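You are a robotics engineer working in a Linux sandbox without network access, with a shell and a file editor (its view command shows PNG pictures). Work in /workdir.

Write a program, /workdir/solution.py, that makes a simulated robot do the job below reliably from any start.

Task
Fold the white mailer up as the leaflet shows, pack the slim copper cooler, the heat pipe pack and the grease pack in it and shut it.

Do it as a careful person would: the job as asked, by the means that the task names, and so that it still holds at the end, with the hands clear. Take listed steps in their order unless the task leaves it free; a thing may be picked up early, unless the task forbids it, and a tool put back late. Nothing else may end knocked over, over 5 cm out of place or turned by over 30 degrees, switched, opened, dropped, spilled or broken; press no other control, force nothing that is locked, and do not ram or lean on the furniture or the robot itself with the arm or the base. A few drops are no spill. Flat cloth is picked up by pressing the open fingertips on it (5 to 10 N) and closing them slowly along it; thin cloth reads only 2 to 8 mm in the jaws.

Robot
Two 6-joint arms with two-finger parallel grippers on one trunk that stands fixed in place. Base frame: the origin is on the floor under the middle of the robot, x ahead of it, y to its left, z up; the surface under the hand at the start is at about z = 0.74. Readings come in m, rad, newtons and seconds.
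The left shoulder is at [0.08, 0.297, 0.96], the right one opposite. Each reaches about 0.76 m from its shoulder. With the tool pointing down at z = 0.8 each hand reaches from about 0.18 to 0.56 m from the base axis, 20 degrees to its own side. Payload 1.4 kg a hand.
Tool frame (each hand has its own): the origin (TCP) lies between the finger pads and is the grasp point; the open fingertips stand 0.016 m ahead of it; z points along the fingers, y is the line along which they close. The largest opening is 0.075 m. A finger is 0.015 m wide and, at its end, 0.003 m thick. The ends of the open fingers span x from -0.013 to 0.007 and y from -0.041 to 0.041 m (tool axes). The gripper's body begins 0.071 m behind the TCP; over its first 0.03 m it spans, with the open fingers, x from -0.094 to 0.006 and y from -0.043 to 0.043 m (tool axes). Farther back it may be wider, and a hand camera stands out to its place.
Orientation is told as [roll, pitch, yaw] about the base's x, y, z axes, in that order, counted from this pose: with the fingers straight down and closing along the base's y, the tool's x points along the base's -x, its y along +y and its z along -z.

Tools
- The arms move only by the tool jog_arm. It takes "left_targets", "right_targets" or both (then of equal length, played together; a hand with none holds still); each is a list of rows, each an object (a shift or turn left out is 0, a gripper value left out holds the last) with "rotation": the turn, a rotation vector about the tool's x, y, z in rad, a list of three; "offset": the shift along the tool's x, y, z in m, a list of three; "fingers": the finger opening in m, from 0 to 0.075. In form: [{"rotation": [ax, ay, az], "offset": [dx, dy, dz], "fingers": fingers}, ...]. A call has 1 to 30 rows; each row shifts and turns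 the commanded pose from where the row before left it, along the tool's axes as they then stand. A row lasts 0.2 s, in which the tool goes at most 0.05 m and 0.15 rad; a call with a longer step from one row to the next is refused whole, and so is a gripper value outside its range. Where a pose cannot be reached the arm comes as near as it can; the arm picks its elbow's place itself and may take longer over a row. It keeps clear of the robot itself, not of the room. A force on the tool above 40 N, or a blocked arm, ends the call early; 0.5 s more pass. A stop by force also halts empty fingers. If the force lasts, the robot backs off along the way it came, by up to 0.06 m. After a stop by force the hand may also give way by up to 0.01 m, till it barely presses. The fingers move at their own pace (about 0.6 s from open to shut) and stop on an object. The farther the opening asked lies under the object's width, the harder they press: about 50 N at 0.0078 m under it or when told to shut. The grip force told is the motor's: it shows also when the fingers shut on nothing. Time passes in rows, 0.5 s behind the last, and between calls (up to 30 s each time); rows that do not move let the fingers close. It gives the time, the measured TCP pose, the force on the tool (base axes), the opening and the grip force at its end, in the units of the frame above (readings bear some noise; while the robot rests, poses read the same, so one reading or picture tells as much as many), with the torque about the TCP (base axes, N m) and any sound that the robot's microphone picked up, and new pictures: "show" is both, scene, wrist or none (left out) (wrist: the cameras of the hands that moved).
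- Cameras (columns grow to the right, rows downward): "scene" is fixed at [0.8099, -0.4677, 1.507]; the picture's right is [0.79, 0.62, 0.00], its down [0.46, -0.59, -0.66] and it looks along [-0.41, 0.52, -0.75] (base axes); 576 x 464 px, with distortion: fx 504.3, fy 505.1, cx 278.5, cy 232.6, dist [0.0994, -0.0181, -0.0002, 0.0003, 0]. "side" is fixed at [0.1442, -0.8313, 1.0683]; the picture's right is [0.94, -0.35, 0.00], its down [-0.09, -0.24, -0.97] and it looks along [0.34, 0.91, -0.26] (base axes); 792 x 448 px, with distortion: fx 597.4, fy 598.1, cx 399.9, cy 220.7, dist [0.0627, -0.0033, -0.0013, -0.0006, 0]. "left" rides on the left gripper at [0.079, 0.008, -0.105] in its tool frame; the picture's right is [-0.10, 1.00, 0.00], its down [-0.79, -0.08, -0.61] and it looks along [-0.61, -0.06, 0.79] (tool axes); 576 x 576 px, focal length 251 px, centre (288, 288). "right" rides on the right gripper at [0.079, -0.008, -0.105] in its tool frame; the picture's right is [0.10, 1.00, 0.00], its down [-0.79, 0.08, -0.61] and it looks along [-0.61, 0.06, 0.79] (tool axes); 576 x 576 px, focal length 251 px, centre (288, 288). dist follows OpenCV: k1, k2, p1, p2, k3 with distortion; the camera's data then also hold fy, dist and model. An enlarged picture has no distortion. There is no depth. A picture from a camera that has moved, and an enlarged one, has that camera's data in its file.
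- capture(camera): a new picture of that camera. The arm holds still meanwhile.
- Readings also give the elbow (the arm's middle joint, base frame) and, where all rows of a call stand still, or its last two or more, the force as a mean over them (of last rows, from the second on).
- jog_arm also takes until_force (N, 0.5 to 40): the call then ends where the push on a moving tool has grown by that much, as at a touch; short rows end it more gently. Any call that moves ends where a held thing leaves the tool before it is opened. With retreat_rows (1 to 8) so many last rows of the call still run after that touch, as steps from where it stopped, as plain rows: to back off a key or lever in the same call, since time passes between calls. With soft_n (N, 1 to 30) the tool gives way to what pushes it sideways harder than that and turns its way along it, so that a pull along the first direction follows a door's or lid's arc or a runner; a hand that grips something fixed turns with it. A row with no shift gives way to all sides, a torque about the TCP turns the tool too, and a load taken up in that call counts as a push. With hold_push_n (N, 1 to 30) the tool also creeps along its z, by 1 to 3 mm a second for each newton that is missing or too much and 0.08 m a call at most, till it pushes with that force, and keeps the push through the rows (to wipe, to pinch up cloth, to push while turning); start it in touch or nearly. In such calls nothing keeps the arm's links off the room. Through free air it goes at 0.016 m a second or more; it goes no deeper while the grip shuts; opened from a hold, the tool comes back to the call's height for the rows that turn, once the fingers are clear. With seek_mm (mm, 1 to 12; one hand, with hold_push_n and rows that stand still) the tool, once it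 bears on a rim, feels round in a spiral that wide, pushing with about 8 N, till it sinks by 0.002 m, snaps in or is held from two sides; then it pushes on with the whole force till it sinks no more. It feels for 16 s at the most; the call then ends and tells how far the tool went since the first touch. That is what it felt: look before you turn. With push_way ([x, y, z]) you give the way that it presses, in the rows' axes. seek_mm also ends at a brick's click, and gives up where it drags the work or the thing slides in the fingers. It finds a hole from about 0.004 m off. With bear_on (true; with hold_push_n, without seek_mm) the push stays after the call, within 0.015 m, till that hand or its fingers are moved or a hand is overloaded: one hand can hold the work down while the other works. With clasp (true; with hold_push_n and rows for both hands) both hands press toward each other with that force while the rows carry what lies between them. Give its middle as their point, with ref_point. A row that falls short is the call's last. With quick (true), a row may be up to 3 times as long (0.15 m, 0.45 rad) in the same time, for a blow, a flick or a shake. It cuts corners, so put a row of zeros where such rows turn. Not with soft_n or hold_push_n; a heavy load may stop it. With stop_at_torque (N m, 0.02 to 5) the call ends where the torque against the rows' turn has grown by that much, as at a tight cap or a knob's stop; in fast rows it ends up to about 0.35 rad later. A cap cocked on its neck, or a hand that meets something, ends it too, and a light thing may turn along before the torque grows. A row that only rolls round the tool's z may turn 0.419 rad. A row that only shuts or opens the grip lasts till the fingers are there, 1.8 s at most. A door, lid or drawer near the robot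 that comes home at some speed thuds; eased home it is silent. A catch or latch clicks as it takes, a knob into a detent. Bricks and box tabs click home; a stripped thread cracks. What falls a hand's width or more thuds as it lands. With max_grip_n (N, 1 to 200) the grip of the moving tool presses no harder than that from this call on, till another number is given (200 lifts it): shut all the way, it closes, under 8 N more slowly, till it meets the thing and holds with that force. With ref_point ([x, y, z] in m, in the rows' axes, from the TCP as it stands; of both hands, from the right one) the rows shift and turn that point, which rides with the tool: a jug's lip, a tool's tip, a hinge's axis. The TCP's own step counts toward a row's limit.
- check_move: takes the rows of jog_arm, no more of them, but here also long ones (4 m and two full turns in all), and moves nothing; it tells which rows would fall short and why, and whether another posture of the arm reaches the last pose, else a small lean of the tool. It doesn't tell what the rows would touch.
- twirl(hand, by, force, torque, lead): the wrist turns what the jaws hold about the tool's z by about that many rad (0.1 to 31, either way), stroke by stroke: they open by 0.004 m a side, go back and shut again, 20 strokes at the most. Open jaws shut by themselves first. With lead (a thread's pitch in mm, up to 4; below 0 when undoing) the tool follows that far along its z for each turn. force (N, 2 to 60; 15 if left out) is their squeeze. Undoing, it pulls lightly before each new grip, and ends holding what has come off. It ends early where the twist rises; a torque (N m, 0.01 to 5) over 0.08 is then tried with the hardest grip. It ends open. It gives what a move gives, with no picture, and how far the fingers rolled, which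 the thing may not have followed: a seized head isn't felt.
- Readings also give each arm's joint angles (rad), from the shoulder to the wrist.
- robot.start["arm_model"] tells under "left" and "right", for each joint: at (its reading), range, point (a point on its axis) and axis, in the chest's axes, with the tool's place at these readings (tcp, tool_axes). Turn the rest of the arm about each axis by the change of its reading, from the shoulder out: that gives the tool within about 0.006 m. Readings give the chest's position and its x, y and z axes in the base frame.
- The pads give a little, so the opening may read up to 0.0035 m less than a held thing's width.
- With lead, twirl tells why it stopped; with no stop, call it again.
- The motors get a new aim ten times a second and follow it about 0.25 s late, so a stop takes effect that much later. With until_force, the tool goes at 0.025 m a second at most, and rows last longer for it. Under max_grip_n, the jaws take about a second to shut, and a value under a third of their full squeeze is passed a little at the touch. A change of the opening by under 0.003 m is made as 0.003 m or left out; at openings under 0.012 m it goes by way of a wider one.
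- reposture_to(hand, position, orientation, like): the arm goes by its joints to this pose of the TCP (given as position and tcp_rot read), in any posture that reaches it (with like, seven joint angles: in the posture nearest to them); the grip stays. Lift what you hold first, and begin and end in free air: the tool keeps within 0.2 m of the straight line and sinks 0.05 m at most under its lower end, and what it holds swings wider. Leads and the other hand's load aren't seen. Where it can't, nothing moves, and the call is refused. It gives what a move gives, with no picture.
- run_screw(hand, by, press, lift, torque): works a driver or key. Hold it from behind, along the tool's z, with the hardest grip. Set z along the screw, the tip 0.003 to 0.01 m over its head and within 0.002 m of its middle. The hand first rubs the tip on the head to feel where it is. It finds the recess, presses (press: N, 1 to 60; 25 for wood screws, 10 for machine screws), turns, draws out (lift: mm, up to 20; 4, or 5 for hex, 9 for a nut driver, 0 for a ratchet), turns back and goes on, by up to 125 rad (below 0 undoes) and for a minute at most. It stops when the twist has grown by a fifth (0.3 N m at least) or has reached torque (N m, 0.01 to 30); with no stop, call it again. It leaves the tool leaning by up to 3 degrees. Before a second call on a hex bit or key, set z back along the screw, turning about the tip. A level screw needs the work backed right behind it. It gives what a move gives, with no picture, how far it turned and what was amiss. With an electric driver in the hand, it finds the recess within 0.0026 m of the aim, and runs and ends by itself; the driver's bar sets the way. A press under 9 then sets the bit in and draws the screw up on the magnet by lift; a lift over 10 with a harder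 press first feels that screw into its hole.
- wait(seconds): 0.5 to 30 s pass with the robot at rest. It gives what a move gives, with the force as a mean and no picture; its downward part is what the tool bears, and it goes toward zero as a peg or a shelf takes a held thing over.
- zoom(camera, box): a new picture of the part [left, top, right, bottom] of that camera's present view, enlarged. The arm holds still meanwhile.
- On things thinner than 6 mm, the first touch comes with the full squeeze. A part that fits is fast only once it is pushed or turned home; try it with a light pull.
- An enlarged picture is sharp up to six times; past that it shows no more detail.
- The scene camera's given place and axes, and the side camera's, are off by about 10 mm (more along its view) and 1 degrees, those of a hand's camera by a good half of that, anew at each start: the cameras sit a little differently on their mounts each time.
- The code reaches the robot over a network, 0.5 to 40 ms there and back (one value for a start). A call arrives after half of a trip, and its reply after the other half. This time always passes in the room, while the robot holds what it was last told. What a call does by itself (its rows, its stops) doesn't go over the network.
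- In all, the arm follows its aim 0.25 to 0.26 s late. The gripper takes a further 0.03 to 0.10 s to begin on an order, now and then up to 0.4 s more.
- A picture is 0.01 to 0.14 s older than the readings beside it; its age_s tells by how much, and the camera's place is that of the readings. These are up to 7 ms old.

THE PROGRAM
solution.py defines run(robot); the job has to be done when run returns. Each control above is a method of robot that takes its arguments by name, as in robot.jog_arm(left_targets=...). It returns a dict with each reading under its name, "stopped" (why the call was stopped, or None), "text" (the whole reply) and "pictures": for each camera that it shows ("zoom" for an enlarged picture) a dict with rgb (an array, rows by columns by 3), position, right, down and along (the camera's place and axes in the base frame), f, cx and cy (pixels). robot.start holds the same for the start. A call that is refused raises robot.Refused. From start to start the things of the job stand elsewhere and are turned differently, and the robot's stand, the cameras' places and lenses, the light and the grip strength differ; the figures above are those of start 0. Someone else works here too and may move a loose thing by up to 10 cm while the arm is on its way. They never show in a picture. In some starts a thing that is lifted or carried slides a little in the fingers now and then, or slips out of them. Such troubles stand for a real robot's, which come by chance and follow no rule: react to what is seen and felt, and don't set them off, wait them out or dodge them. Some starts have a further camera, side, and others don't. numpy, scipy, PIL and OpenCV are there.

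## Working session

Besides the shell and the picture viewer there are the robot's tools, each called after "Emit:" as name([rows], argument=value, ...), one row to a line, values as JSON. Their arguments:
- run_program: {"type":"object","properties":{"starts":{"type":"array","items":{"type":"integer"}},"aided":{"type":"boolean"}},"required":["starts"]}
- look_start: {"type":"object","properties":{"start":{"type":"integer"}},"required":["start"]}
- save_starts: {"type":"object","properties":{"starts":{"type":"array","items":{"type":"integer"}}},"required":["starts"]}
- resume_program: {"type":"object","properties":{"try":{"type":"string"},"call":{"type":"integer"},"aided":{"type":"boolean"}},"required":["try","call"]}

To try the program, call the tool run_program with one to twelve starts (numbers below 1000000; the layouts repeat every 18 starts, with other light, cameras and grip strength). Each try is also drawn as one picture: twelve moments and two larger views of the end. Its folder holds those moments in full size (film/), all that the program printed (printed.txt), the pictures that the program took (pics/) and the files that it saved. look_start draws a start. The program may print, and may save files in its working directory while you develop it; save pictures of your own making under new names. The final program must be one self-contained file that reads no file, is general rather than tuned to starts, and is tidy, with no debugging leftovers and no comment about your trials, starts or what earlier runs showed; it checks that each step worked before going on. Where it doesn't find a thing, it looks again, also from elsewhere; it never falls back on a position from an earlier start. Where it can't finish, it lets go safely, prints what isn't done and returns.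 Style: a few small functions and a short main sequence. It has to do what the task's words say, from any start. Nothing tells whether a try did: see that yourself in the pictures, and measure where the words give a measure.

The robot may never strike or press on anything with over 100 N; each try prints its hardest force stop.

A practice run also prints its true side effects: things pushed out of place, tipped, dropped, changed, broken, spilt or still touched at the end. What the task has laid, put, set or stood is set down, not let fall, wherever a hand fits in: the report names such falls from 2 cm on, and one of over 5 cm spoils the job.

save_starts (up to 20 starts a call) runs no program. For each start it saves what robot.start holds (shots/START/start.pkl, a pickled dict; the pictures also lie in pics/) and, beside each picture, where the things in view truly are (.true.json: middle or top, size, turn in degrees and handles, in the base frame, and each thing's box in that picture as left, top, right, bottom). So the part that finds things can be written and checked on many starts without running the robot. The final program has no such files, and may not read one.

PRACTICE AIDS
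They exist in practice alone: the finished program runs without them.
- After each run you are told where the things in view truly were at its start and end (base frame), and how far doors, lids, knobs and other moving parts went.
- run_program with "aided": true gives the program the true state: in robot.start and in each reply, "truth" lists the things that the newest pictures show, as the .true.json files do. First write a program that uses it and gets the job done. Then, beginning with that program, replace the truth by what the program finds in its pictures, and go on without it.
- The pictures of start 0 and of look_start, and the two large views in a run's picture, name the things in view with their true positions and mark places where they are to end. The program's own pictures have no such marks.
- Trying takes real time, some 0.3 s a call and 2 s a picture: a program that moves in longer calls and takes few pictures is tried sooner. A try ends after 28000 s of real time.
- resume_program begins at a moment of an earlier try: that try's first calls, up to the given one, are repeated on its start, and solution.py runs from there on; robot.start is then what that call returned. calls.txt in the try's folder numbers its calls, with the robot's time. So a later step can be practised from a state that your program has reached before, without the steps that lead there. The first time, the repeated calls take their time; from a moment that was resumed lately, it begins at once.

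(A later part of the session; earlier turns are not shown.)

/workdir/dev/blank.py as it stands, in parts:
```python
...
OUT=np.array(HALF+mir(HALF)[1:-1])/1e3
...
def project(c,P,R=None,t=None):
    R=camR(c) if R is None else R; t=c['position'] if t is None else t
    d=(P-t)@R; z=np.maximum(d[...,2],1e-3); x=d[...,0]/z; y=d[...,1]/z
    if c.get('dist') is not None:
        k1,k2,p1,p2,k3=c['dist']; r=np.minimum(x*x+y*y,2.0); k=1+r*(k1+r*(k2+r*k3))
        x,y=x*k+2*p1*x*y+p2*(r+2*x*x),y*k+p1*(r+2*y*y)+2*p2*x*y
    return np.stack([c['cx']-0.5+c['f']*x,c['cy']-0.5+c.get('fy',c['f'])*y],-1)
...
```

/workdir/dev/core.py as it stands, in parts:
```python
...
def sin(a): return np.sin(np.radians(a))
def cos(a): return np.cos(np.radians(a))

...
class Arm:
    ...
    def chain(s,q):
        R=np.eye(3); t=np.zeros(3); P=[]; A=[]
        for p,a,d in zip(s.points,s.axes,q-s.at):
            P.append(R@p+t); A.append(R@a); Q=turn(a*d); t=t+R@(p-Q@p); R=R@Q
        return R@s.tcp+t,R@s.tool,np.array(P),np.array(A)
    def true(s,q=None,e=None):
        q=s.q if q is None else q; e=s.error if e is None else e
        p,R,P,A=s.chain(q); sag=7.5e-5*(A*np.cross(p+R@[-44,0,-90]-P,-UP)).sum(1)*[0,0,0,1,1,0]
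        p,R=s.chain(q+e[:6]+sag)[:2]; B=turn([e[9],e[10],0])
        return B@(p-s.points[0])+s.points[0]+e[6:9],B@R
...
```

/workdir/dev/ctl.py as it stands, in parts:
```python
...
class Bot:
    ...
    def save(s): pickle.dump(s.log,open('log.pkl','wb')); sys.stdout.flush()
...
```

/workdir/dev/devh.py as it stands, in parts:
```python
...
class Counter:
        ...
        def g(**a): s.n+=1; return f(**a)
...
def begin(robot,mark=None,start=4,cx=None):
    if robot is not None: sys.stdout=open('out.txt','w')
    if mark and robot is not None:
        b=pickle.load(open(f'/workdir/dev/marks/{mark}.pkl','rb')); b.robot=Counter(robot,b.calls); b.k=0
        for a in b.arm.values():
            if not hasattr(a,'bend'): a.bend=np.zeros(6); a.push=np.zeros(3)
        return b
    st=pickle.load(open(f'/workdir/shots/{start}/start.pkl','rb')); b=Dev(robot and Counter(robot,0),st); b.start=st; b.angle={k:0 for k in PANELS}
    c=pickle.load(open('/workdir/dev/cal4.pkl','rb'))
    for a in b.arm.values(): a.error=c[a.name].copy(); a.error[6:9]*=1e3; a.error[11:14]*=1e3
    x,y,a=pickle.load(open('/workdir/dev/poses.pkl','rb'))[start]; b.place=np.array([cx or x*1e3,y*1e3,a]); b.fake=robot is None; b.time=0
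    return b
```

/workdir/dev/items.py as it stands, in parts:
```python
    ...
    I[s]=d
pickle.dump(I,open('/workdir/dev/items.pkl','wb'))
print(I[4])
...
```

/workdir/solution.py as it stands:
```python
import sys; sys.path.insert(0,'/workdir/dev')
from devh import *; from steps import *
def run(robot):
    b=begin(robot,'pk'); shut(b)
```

```bash
cd /workdir/dev; cat top.py blank.py cal4.py; ls ../pics; python3 - <<'E'
import pickle,json,glob
for s in range(18):
    st=pickle.load(open(f'/workdir/shots/{s}/start.pkl','rb'))
    print(s,{k:(v['rgb'].shape[:2],round(v['f']),v.get('dist') is not None) for k,v in st['pictures'].items()},st['left_position'],st['right_position'])
print(sorted({t['name'] for f in glob.glob('/workdir/shots/*/pics/*.true.json') for t in (lambda j: j if isinstance(j,list) else j.get('things',j.get('truth',[])))(json.load(open(f))) if 'mailer' not in t['name']}))
E
```

```text
import sys; sys.path.insert(0,'/workdir/dev')
from ctl import *
from blank import samp
tiles=[]
for s in range(18):
    d=pickle.load(open(f'shots/{s}/start.pkl','rb')); c=d['pictures']['scene']
    xs=np.arange(0.92,0.1,-0.0028); ys=np.arange(0.6,-0.6,-0.0028)
    P=np.stack(np.broadcast_arrays(xs[:,None],ys[None,:],0.74),-1); uv=project(c,P)
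    im=cv2.remap(c['rgb'],uv[...,0].astype('f4'),uv[...,1].astype('f4'),cv2.INTER_LINEAR)
    for x in(0.2,0.66,0.7):
        r=int((0.92-x)/0.0028); im[r,::4]=(255,0,0)
    im[::4,int(0.6/0.0028)]=(255,0,0)
    cv2.putText(im,str(s),(4,20),0,0.7,(255,255,0),2); tiles.append(im)
tiles+= [tiles[0]*0]*2
Image.fromarray(np.vstack([np.hstack(tiles[i:i+4]) for i in range(0,20,4)])).save('pics/m.png')
import numpy as np, cv2
from kin import rv, lg
TABLE=0.74; T=0.003
def mir(P): return [(-x,y) for x,y in P[::-1]]
EAR=[(90,59.5),(139,59.5),(142.7,63),(142.7,105.7),(117.5,119.7),(90,122)]
HALF=[(0,-113.5),(5.3,-114.9),(9.1,-118.7),(10.5,-124),(90.5,-124),(90.5,-122),(117.5,-119.7),(142.7,-105.7),(142.7,-63),(139,-59.5),(139,-57.8),
 (162.2,-57.8),(162.2,-53.7),(168,-53.5),(234.5,-50.5),(234.5,-40),(238,-38),(238,-21),(234.5,-19),(234.5,19),(238,21),(238,38),(234.5,40),(234.5,50.5),(168,53.5),(162.2,53.7),(162.2,57.8),(139,57.8),
 (139,59.5),(142.7,63),(142.7,105.7),(117.5,119.7),(90.5,122),(90.5,125),(82,125.5),(91,128),(101,133),(111.5,141),(124,153),(141,173),(141,206.5),(82.7,227),(82.7,234.5),(77.7,234.5),(77.7,274),(75,284.5),(67.3,292.3),(56.7,295.3),(0,295.3)]
OUT=np.array(HALF+mir(HALF)[1:-1])/1e3
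def samples(poly,step=0.005,minlen=0.008):
    P=[];D=[]
    for a,b in zip(poly,np.roll(poly,-1,0)):
        L=np.linalg.norm(b-a)
        if L<minlen: continue
        n=max(1,int(L/step))
        for k in range(n): P.append(a+(b-a)*(k+.5)/n); D.append((b-a)/L)
    return np.array(P),np.array(D)
def camR(c): return np.stack([c['right'],c['down'],c['along']],1)
def project(c,P,R=None,t=None):
    R=camR(c) if R is None else R; t=c['position'] if t is None else t
    d=(P-t)@R; z=np.maximum(d[...,2],1e-3); x=d[...,0]/z; y=d[...,1]/z
    if c.get('dist') is not None:
        k1,k2,p1,p2,k3=c['dist']; r=np.minimum(x*x+y*y,2.0); k=1+r*(k1+r*(k2+r*k3))
        x,y=x*k+2*p1*x*y+p2*(r+2*x*x),y*k+p1*(r+2*y*y)+2*p2*x*y
    return np.stack([c['cx']-0.5+c['f']*x,c['cy']-0.5+c.get('fy',c['f'])*y],-1)
def samp(im,uv): return cv2.remap(im,uv[...,0].astype('f4'),uv[...,1].astype('f4'),cv2.INTER_LINEAR,borderMode=cv2.BORDER_REPLICATE)
def fit_cam(c,P,D,R,t,ranges=(24,14,8,4,3,3),mask=None):
    im=cv2.GaussianBlur(c['rgb'].min(2).astype('f4'),(0,0),0.6); H,W=im.shape
    for rg in ranges:
        uv=project(c,P,R,t); e=project(c,P+D*1e-3,R,t)-uv; e/=np.linalg.norm(e,axis=1)[:,None]+1e-9
        n=np.stack([-e[:,1],e[:,0]],1)
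        ok=(((P-t)@R)[:,2]>0.03)&(uv>3).all(1)&(uv[:,0]<W-4)&(uv[:,1]<H-4)
        s=np.arange(-rg-1,rg+1.01,0.5); prof=samp(im,uv[:,None]+s[None,:,None]*n[:,None])
        g=prof[:,:-4]-prof[:,4:]; k=np.clip(g.argmax(1),1,g.shape[1]-2); i=np.arange(len(k))
        a,b,cc=g[i,k-1],g[i,k],g[i,k+1]; off=s[k+2]+0.5*np.clip(0.5*(a-cc)/np.minimum(a-2*b+cc,-1e-6),-1,1)
        ok&=b>25
        q=uv+off[:,None]*n
        if mask is not None: ok&=samp(mask,q[:,None])[:,0]<0.5
        for it in range(4):
            u0=project(c,P,R,t); r=((q-u0)*n).sum(1)
            Jm=np.stack([((project(c,P,R@rv(d[3:]),t+d[:3])-u0)*n).sum(1)/1e-5 for d in np.eye(6)*1e-5],1)
            w=ok/(1+(r/max(0.6,rg/4))**2)**2
            Hs=(Jm.T*w)@Jm; dx=np.linalg.solve(Hs+np.diag([1e4]*3+[300]*3),(Jm.T*w)@r); t=t+dx[:3]; R=R@rv(dx[3:])
    good=ok&(abs(r)<1.2)
    return R,t,Hs,good,r,q
import sys; sys.path.insert(0,'/workdir/dev')
from ctl import *
from scipy.optimize import least_squares
np.set_printoptions(precision=2,suppress=True,linewidth=220)
for s in (13,5,4):
  res=pickle.load(open('dev/cal.pkl','rb'))[s]; d=pickle.load(open(f'shots/{s}/start.pkl','rb'))
  L=pickle.load(open(f'runs/005_start{s}/log.pkl','rb')); out={}
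  for h in('left','right'):
    a=Arm(h,d); D=[r for r in res if r[0]==h and r[9]>90]; qs=[np.array(r[3][h+'_joint angles'])[J] for r in D]
    mt=[]
    for r in D:
        p,R=np.array(r[3][h+'_position']),rpy2R(r[3][h+'_tcp_rot']); mt.append((R.T@(r[4]-p),R.T@r[5]))
    mp=np.mean([m[0] for m in mt],0); mR=Rot.from_matrix([m[1] for m in mt]).mean().as_matrix()
    cs=[c for n,c,_,_ in L if n.startswith(h)]; med=np.percentile(np.stack([c['rgb'].max(2) for c in cs]),70,axis=0).astype('f4')
    big=cv2.resize(med[230:330,190:390],None,fx=8,fy=8,interpolation=cv2.INTER_CUBIC)<(np.median(med[230:250,190:390])+45)/2
    tips=[]
    for x0 in(0,800):
        ys,xs=np.nonzero(big[:,x0:x0+800]); top=ys.min(); tips.append([(xs[ys<top+6].mean()+x0+.5)/8+190-.5,top/8+230-.5])
    tips=np.array(tips)
    def f(x,raw=False):
        o=[]; cp=mp+x[11:14]; cR=mR@rv(x[14:17])
        for q,r in zip(qs,D):
            p,R=a.true(q,x); t=p+R@cp; Rc=R@cR; tip=cR.T@([0,0,.016]-cp)
            o.append(np.r_[((t+Rc@tip)-(r[6]+r[7]@tip))*1e3,np.degrees(lg(r[7].T@Rc))*3])
        u=project(cs[0],np.array([[x[17]+.0055,-.039,.0155],[x[17]+.0055,.039,.0155]]),cR,cp)-tips
        if raw: return np.array(o),u
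        return np.r_[np.ravel(o),u.ravel()*3,x[:6]/np.radians([1,1,1,4,2,2]),x[6:9]/.015,x[9:11]/.01,x[11:14]/.005,x[14:17]/.015,x[17]/.002]
    x=least_squares(f,np.zeros(18),loss='soft_l1').x; e,u=f(x,True)
    print(s,h,np.sqrt((e**2).mean(0)),u.ravel(),'\n   off',np.degrees(x[:6]),'base',x[6:9]*1e3,np.degrees(x[9:11]),'cam',x[11:14]*1e3,np.degrees(x[14:17]),x[17]*1e3)
    out[h]=x[:17]
pickle.dump(out,open('dev/cal4.pkl','wb'))
h1.png
h2.png
h3.png
leaf.png
m.png
m2.png
rect.png
scenes0.png
scenes1.png
0 {'scene': ((464, 576), 504, True), 'right': ((576, 576), 251, False), 'left': ((576, 576), 251, False), 'side': ((448, 792), 597, True)} [0.3482, 0.2529, 0.9501] [0.2684, -0.0635, 1.0091]
1 {'scene': ((464, 576), 622, True), 'right': ((576, 576), 251, False), 'left': ((576, 576), 251, False), 'side': ((448, 792), 597, True)} [0.361, 0.3253, 0.9497] [0.2703, -0.0533, 0.9493]
2 {'scene': ((464, 576), 622, True), 'right': ((576, 576), 251, False), 'left': ((576, 576), 251, False), 'side': ((448, 792), 596, True)} [0.2967, 0.3041, 0.9491] [0.2694, -0.0222, 0.9519]
3 {'scene': ((464, 576), 622, True), 'right': ((576, 576), 251, False), 'left': ((576, 576), 251, False), 'side': ((448, 792), 597, True)} [0.2978, 0.1493, 1.0071] [0.3175, -0.0988, 0.9499]
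4 {'scene': ((464, 576), 622, True), 'right': ((576, 576), 251, False), 'left': ((576, 576), 251, False), 'side': ((448, 792), 590, True)} [0.3003, 0.5534, 0.954] [0.3129, -0.1095, 0.9508]
5 {'scene': ((464, 576), 467, True), 'right': ((576, 576), 251, False), 'left': ((576, 576), 251, False), 'side': ((448, 792), 597, True)} [0.3018, 0.2563, 0.9912] [0.2693, -0.0222, 0.9515]
6 {'scene': ((464, 576), 484, True), 'right': ((576, 576), 251, False), 'left': ((576, 576), 251, False), 'side': ((448, 792), 596, True)} [0.3558, 0.1724, 0.9502] [0.3213, -0.0946, 0.9503]
7 {'scene': ((464, 576), 514, True), 'right': ((576, 576), 251, False), 'left': ((576, 576), 251, False), 'side': ((448, 792), 597, True)} [0.3159, 0.1104, 0.9913] [0.3119, -0.1235, 0.9727]
8 {'scene': ((464, 576), 522, True), 'right': ((576, 576), 251, False), 'left': ((576, 576), 251, False), 'side': ((448, 792), 597, True)} [0.3438, 0.5023, 0.9509] [0.3033, -0.1376, 1.0027]
9 {'scene': ((464, 576), 510, True), 'right': ((576, 576), 251, False), 'left': ((576, 576), 251, False), 'side': ((448, 792), 553, True)} [0.3338, 0.3947, 0.9835] [0.2701, -0.0062, 0.9777]
10 {'scene': ((464, 576), 450, True), 'right': ((576, 576), 251, False), 'left': ((576, 576), 251, False), 'side': ((448, 792), 597, True)} [0.3315, 0.2192, 0.9846] [0.2699, -0.0472, 0.9507]
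11 {'scene': ((464, 576), 518, True), 'right': ((576, 576), 251, False), 'left': ((576, 576), 251, False), 'side': ((448, 792), 597, True)} [0.3225, 0.234, 0.9505] [0.2732, -0.0231, 0.9517]
12 {'scene': ((464, 576), 470, True), 'right': ((576, 576), 251, False), 'left': ((576, 576), 251, False), 'side': ((448, 792), 597, True)} [0.3127, 0.1153, 0.9519] [0.3127, -0.1143, 0.9518]
13 {'scene': ((464, 576), 507, True), 'right': ((576, 576), 251, False), 'left': ((576, 576), 251, False), 'side': ((448, 792), 597, True)} [0.3279, 0.5189, 0.9502] [0.3446, -0.1933, 0.9497]
14 {'scene': ((464, 576), 452, True), 'right': ((576, 576), 251, False), 'left': ((576, 576), 251, False), 'side': ((448, 792), 597, True)} [0.2757, 0.5739, 0.9519] [0.2724, -0.0447, 0.9494]
15 {'scene': ((464, 576), 477, True), 'right': ((576, 576), 251, False), 'left': ((576, 576), 251, False), 'side': ((448, 792), 597, True)} [0.3623, 0.1573, 0.9508] [0.309, -0.1244, 0.9511]
16 {'scene': ((464, 576), 584, True), 'right': ((576, 576), 251, False), 'left': ((576, 576), 251, False), 'side': ((448, 792), 597, True)} [0.242, 0.484, 1.012] [0.3245, -0.0819, 0.9501]
17 {'scene': ((464, 576), 579, True), 'right': ((576, 576), 251, False), 'left': ((576, 576), 251, False), 'side': ((448, 792), 569, True)} [0.2687, 0.0575, 0.9513] [0.3514, -0.2457, 0.9513]
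['grease pack', 'heat pipe pack', 'slim copper cooler']
```

```bash
cd /workdir; cat > dev/top2.py <<'E'
import sys; sys.path.insert(0,'/workdir/dev')
from devh import *
from blank import OUT
I=pickle.load(open('dev/items.pkl','rb')); PO=pickle.load(open('dev/poses.pkl','rb')); tiles=[]; K=0.0031
def px(P): return np.round(np.stack([(0.62-P[...,1])/K,(0.95-P[...,0])/K],-1)).astype(np.int32)
for s in range(18):
    d=pickle.load(open(f'shots/{s}/start.pkl','rb'))
    xs=np.arange(0.95,0.05,-K); ys=np.arange(0.62,-0.58,-K); P=np.stack(np.broadcast_arrays(xs[:,None],ys[None,:],0.74),-1); out=np.zeros(P.shape,'u1'); have=np.zeros(P.shape[:2],bool); back=out.copy()
    for n in('scene','left','right','side'):
        c=d['pictures'][n]; uv=project(c,P); H,W=c['rgb'].shape[:2]
        im=cv2.remap(c['rgb'],uv[...,0].astype('f4'),uv[...,1].astype('f4'),cv2.INTER_LINEAR)
        ok=(uv>0).all(-1)&(uv[...,0]<W-1)&(uv[...,1]<H-1)&((P-c['position'])@c['along']>0.05)&(im.max(2)>50)
        if n in('left','right'): ok&=uv[...,1]<400
        out[ok&~have]=im[ok&~have]; have|=ok
    for x,y,a,col in((*PO[s],(255,0,255)),(0.37,0,-np.pi/2,(255,255,0))):
        cv2.polylines(out,[px(OUT@np.array([[np.cos(a),np.sin(a)],[-np.sin(a),np.cos(a)]])+[x,y])],True,col,1)
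    for t in I[s].values():
        a=np.radians(t['yaw']); cv2.polylines(out,[px(np.array([[1,1],[1,-1],[-1,-1],[-1,1]])*t['size'][:2]/2@np.array([[np.cos(a),np.sin(a)],[-np.sin(a),np.cos(a)]])+t['centre'][:2])],True,(255,0,0),1)
    cv2.putText(out,str(s),(4,20),0,0.7,(255,255,0),2); tiles.append(out)
tiles+=[tiles[0]*0]*2
Image.fromarray(np.vstack([np.hstack(tiles[i:i+5]) for i in range(0,20,5)])).save('pics/m.png')
E
python3 dev/top2.py
```

```text
(no output)
```

View /workdir/pics/m.png

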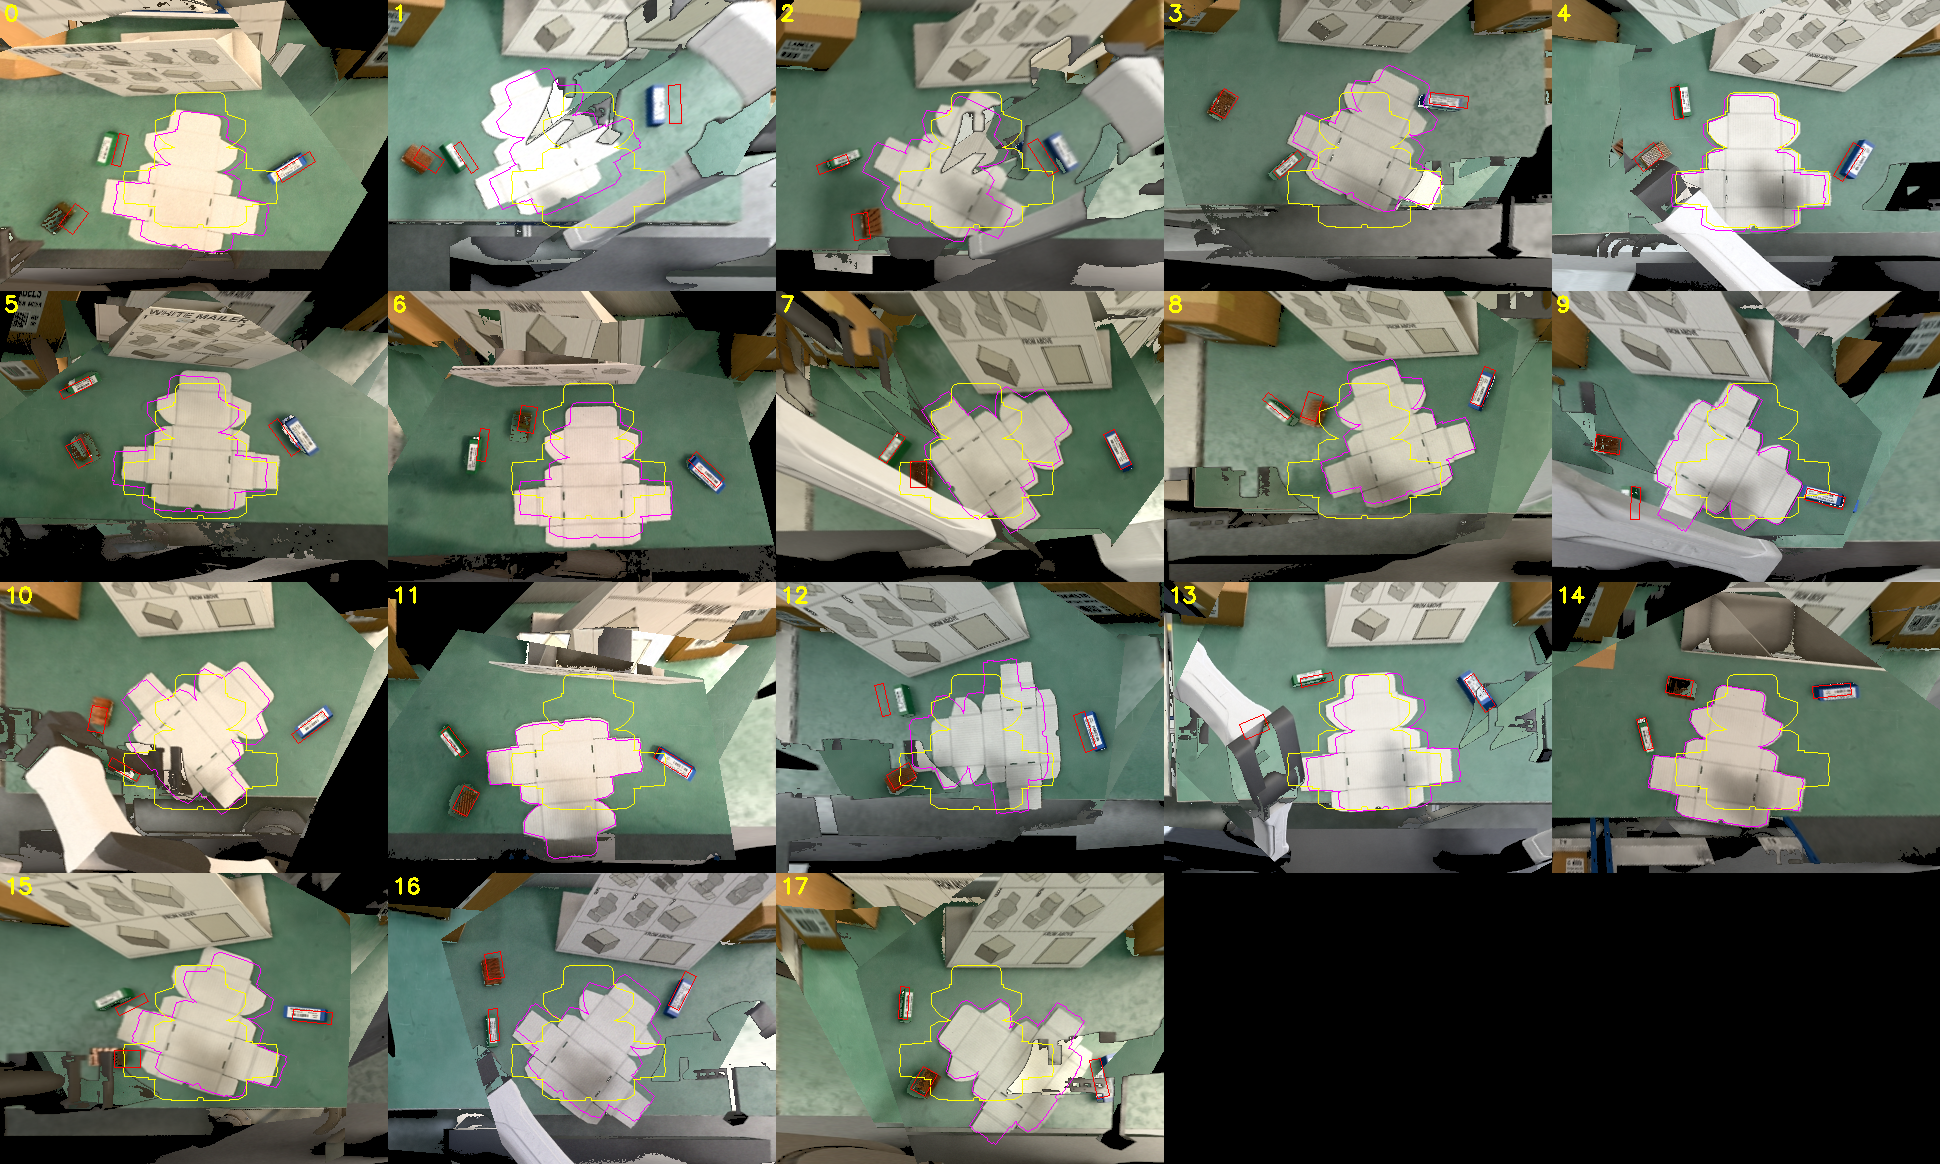

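```bash
cd /workdir; python3 - <<'E'
import pickle,numpy as np,cv2
from PIL import Image
T=[]
for s in range(18):
    d=pickle.load(open(f'shots/{s}/start.pkl','rb')); im=cv2.resize(d['pictures']['left']['rgb'][:480],(320,267),interpolation=cv2.INTER_AREA); cv2.putText(im,str(s),(4,20),0,0.7,(255,255,0),2); T.append(im)
Image.fromarray(np.vstack([np.hstack(T[i:i+6]) for i in range(0,18,6)])).save('pics/m.png')
E
sed -n 1,40p runs/005_start4/solution.py | cut -c1-200
```

```text
import sys; sys.path.insert(0,'/workdir/dev')
from lib0 import *
from kin import Chain,J
def run(robot):
    sys.stdout=open('out.txt','w')
    b=Bot(robot); rng=np.random.default_rng(int(robot.start['left_position'][0]*1e4))
    ch={h:Chain(robot.start['arm_model'][h],np.array([0,0,0.96])) for h in('left','right')}
    m=[t for t in robot.start['truth'] if t['name']=='white mailer'][0]['centre']
    park={'left':([0.25,0.5,0.98],rpy2R([0,0,0.6]),None),'right':([0.25,-0.5,0.98],rpy2R([0,0,-0.6]),None)}
    b.go(**park); b.cap('scene','scene'); b.cap('side','side')
    data=[]
    for h,sg in(('left',1),('right',-1)):
        q=np.array(b.last[h+'_joint angles'])[J]; k=0
        while k<22:
            p=np.array([m[0]+rng.uniform(-.1,.1),m[1]+sg*rng.uniform(-.08,.2),rng.uniform(.82,.92)])
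            az=rng.uniform(-np.pi,np.pi); tilt=rng.uniform(0,0.8); yaw=-sg*0.7+rng.uniform(-1.6,1.6)
            R=rv(tilt*np.array([np.cos(az),np.sin(az),0]))@rpy2R([0,0,yaw])
            q2,e=ch[h].ik(p,R,q,m=0.15)
            if e>1e-4 or abs(q2-q).max()>1.8: continue
            cam=p+R@[.079,0,-.105]; d=np.array(m)+[0.05,0,0]-cam; d/=np.linalg.norm(d)
            if d@(R@[-.37,0,.93])<0.85 or (p+R@[-.044,0,-.24])[0]>0.58 or cam[0]<0.2: continue
            b.go(**{h:(p,R,None)}); b.cap(h,f'{h}{k:02d}'); data.append((h,q,q2,dict(b.log[-1][2]))); q=q2; k+=1
        b.go(**{h:park[h]})
    b.save(); pickle.dump(data,open('q.pkl','wb')); sys.stdout.flush()
```

View /workdir/pics/m.png

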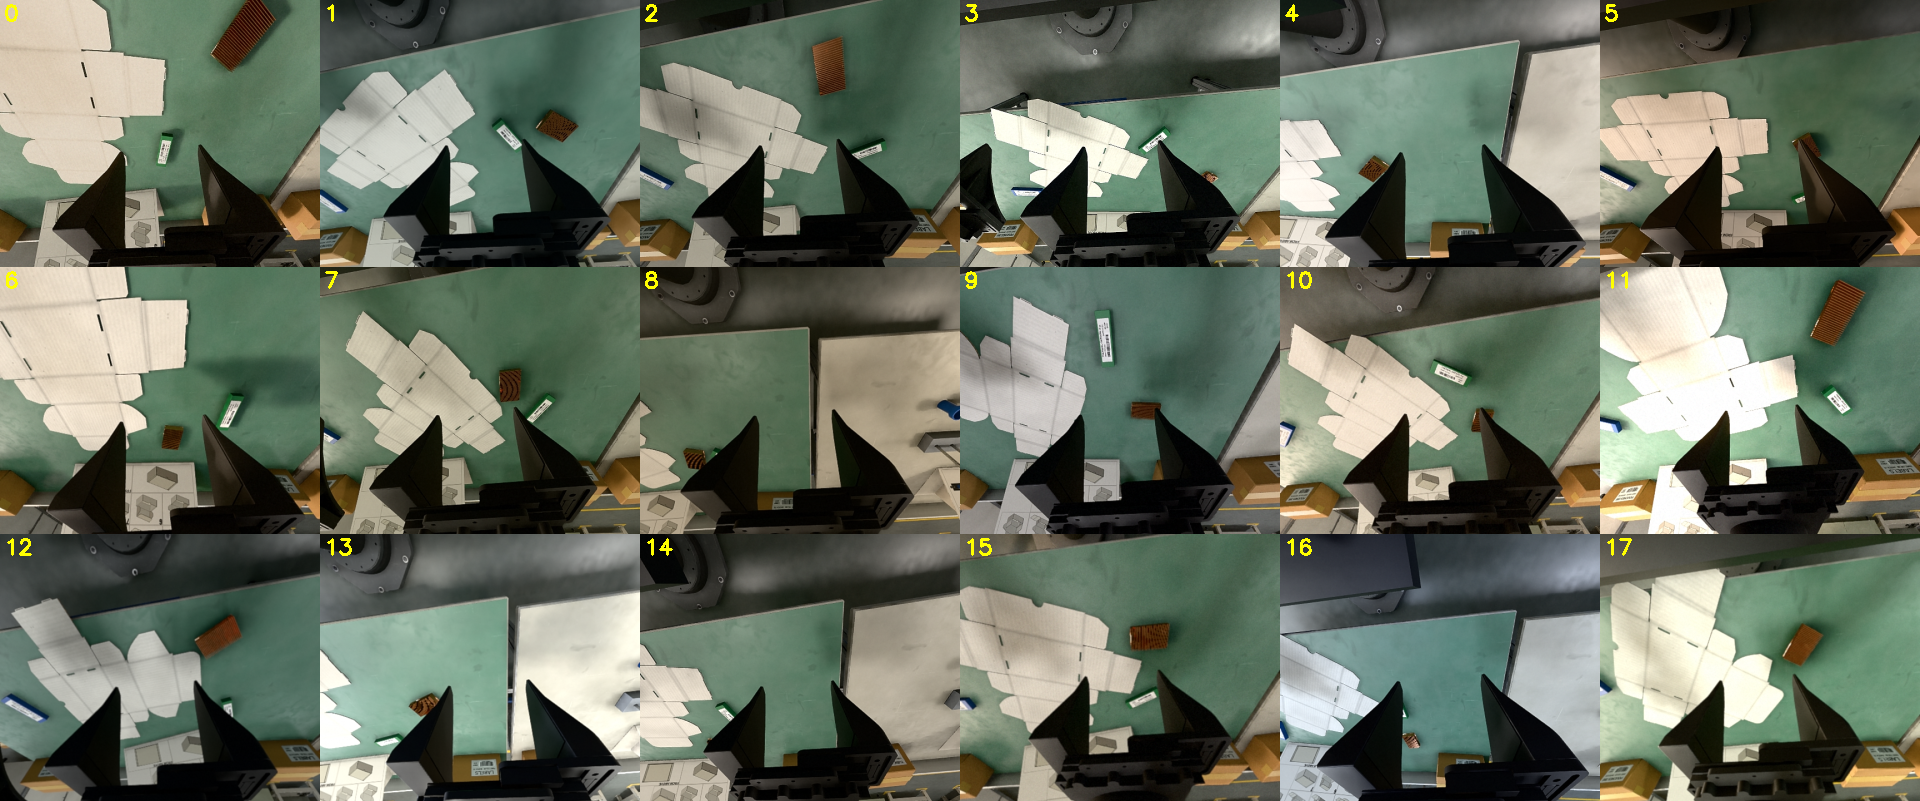

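```bash
cd /workdir; python3 - <<'E'
import sys; sys.path.insert(0,'dev')
from devh import *
from blank import OUT,samp
np.set_printoptions(precision=2)
PO=pickle.load(open('dev/poses.pkl','rb'))
for s in range(18):
    d=pickle.load(open(f'shots/{s}/start.pkl','rb')); o=''
    for n in('left','right'):
        a=Arm(n,d); c=d['pictures'][n]; p,R=a.chain(a.q)[:2]; m=R.T@(np.array(c['position'])*1e3-p); al=R.T@c['along']
        im=cv2.GaussianBlur(c['rgb'].astype('f4'),(0,0),1)+4; L=np.log(im); g=L[...,1]-(L[...,0]+L[...,2])/2; v=im.mean(2)
        top=np.s_[:260]; mat=(g[top]>0.09)&(v[top]>50); card=(g[top]<0.06)&(v[top]>np.median(v[top][mat])*1.2)
        o+=' %s %s %.2f mat g %s v %3.0f card g %s v %3.0f |'%(n[0],m.round().astype(int),al[0],np.percentile(g[top][mat],[5,50,95]),np.median(v[top][mat]),np.percentile(g[top][card],[5,95]),np.median(v[top][card])) if n=='left' else ' r %s mat %.2f card %.2f'%(m.round().astype(int),np.median(g[top][mat]),np.median(g[top][card]))
    print(s,o)
print(d['pictures']['left'].keys(),d.keys())
E
```

```text
0  l [  79    7 -104] -0.61 mat g [0.19 0.23 0.28] v 113 card g [0.01 0.02] v 210 | r [  79   -7 -104] mat 0.19 card 0.01
1  l [  79    8 -104] -0.61 mat g [0.15 0.22 0.31] v 103 card g [0.02 0.03] v 201 | r [  79   -7 -104] mat 0.16 card 0.01
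2  l [  79    7 -104] -0.61 mat g [0.16 0.24 0.33] v  89 card g [0.03 0.04] v 167 | r [  80   -7 -104] mat 0.20 card 0.03
3  l [  79    7 -104] -0.61 mat g [0.1  0.19 0.29] v 109 card g [0.03 0.05] v 191 | r [  79   -8 -104] mat 0.18 card 0.04
4  l [  79    8 -104] -0.61 mat g [0.13 0.17 0.22] v 142 card g [0.   0.02] v 195 | r [  79   -8 -104] mat 0.18 card 0.02
5  l [  79    8 -104] -0.61 mat g [0.12 0.26 0.32] v  84 card g [0.   0.03] v 200 | r [  80   -9 -104] mat 0.20 card 0.01
6  l [  79    8 -104] -0.61 mat g [0.22 0.27 0.37] v 103 card g [0.01 0.02] v 221 | r [  79   -8 -104] mat 0.22 card 0.02
7  l [  79    7 -104] -0.61 mat g [0.15 0.27 0.34] v  92 card g [0.04 0.05] v 181 | r [  79   -7 -104] mat 0.23 card 0.04
8  l [  79    8 -104] -0.61 mat g [0.1  0.19 0.26] v  97 card g [0.03 0.05] v 145 | r [  79   -8 -104] mat 0.22 card 0.05
9  l [  79    7 -104] -0.61 mat g [0.13 0.19 0.26] v 104 card g [-0.01  0.01] v 194 | r [  79   -7 -104] mat 0.17 card 0.00
10  l [  79    8 -104] -0.61 mat g [0.1  0.21 0.3 ] v 110 card g [0.01 0.03] v 221 | r [  80   -8 -104] mat 0.14 card 0.01
11  l [ 75   7 -98] -0.61 mat g [0.15 0.23 0.38] v 109 card g [-0.    0.04] v 250 | r [  79   -8 -104] mat 0.19 card 0.01
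12  l [  79    8 -104] -0.61 mat g [0.13 0.23 0.32] v  95 card g [0.02 0.03] v 168 | r [  78   -8 -104] mat 0.19 card 0.01
13  l [  79    8 -104] -0.61 mat g [0.12 0.16 0.22] v 163 card g [0.03 0.03] v 220 | r [  80   -9 -104] mat 0.16 card 0.02
14  l [  79    7 -104] -0.61 mat g [0.1  0.18 0.28] v 119 card g [0.02 0.04] v 168 | r [  79   -7 -104] mat 0.18 card 0.02
15  l [  80    8 -103] -0.61 mat g [0.16 0.24 0.32] v  95 card g [0.01 0.03] v 185 | r [  80   -8 -104] mat 0.17 card 0.02
16  l [  79    8 -104] -0.61 mat g [0.1  0.18 0.24] v 128 card g [-0.01  0.02] v 186 | r [  80   -8 -104] mat 0.15 card -0.00
17  l [  79    8 -104] -0.61 mat g [0.13 0.26 0.38] v 118 card g [0.03 0.05] v 236 | r [  79   -8 -104] mat 0.20 card 0.05
dict_keys(['position', 'right', 'down', 'along', 'f', 'cx', 'cy', 'age_s', 'rgb']) dict_keys(['stopped', 'text', 'clock', 'left_position', 'left_tcp_rot', 'left_ft_force', 'left_moment', 'left_grip_width', 'left_finger_force', 'left_joint angles', 'left_elbow', 'right_position', 'right_tcp_rot', 'right_ft_force', 'right_moment', 'right_grip_width', 'right_finger_force', 'right_joint angles', 'right_elbow', 'chest position', 'chest axes', 'pictures', 'arm_model'])
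```

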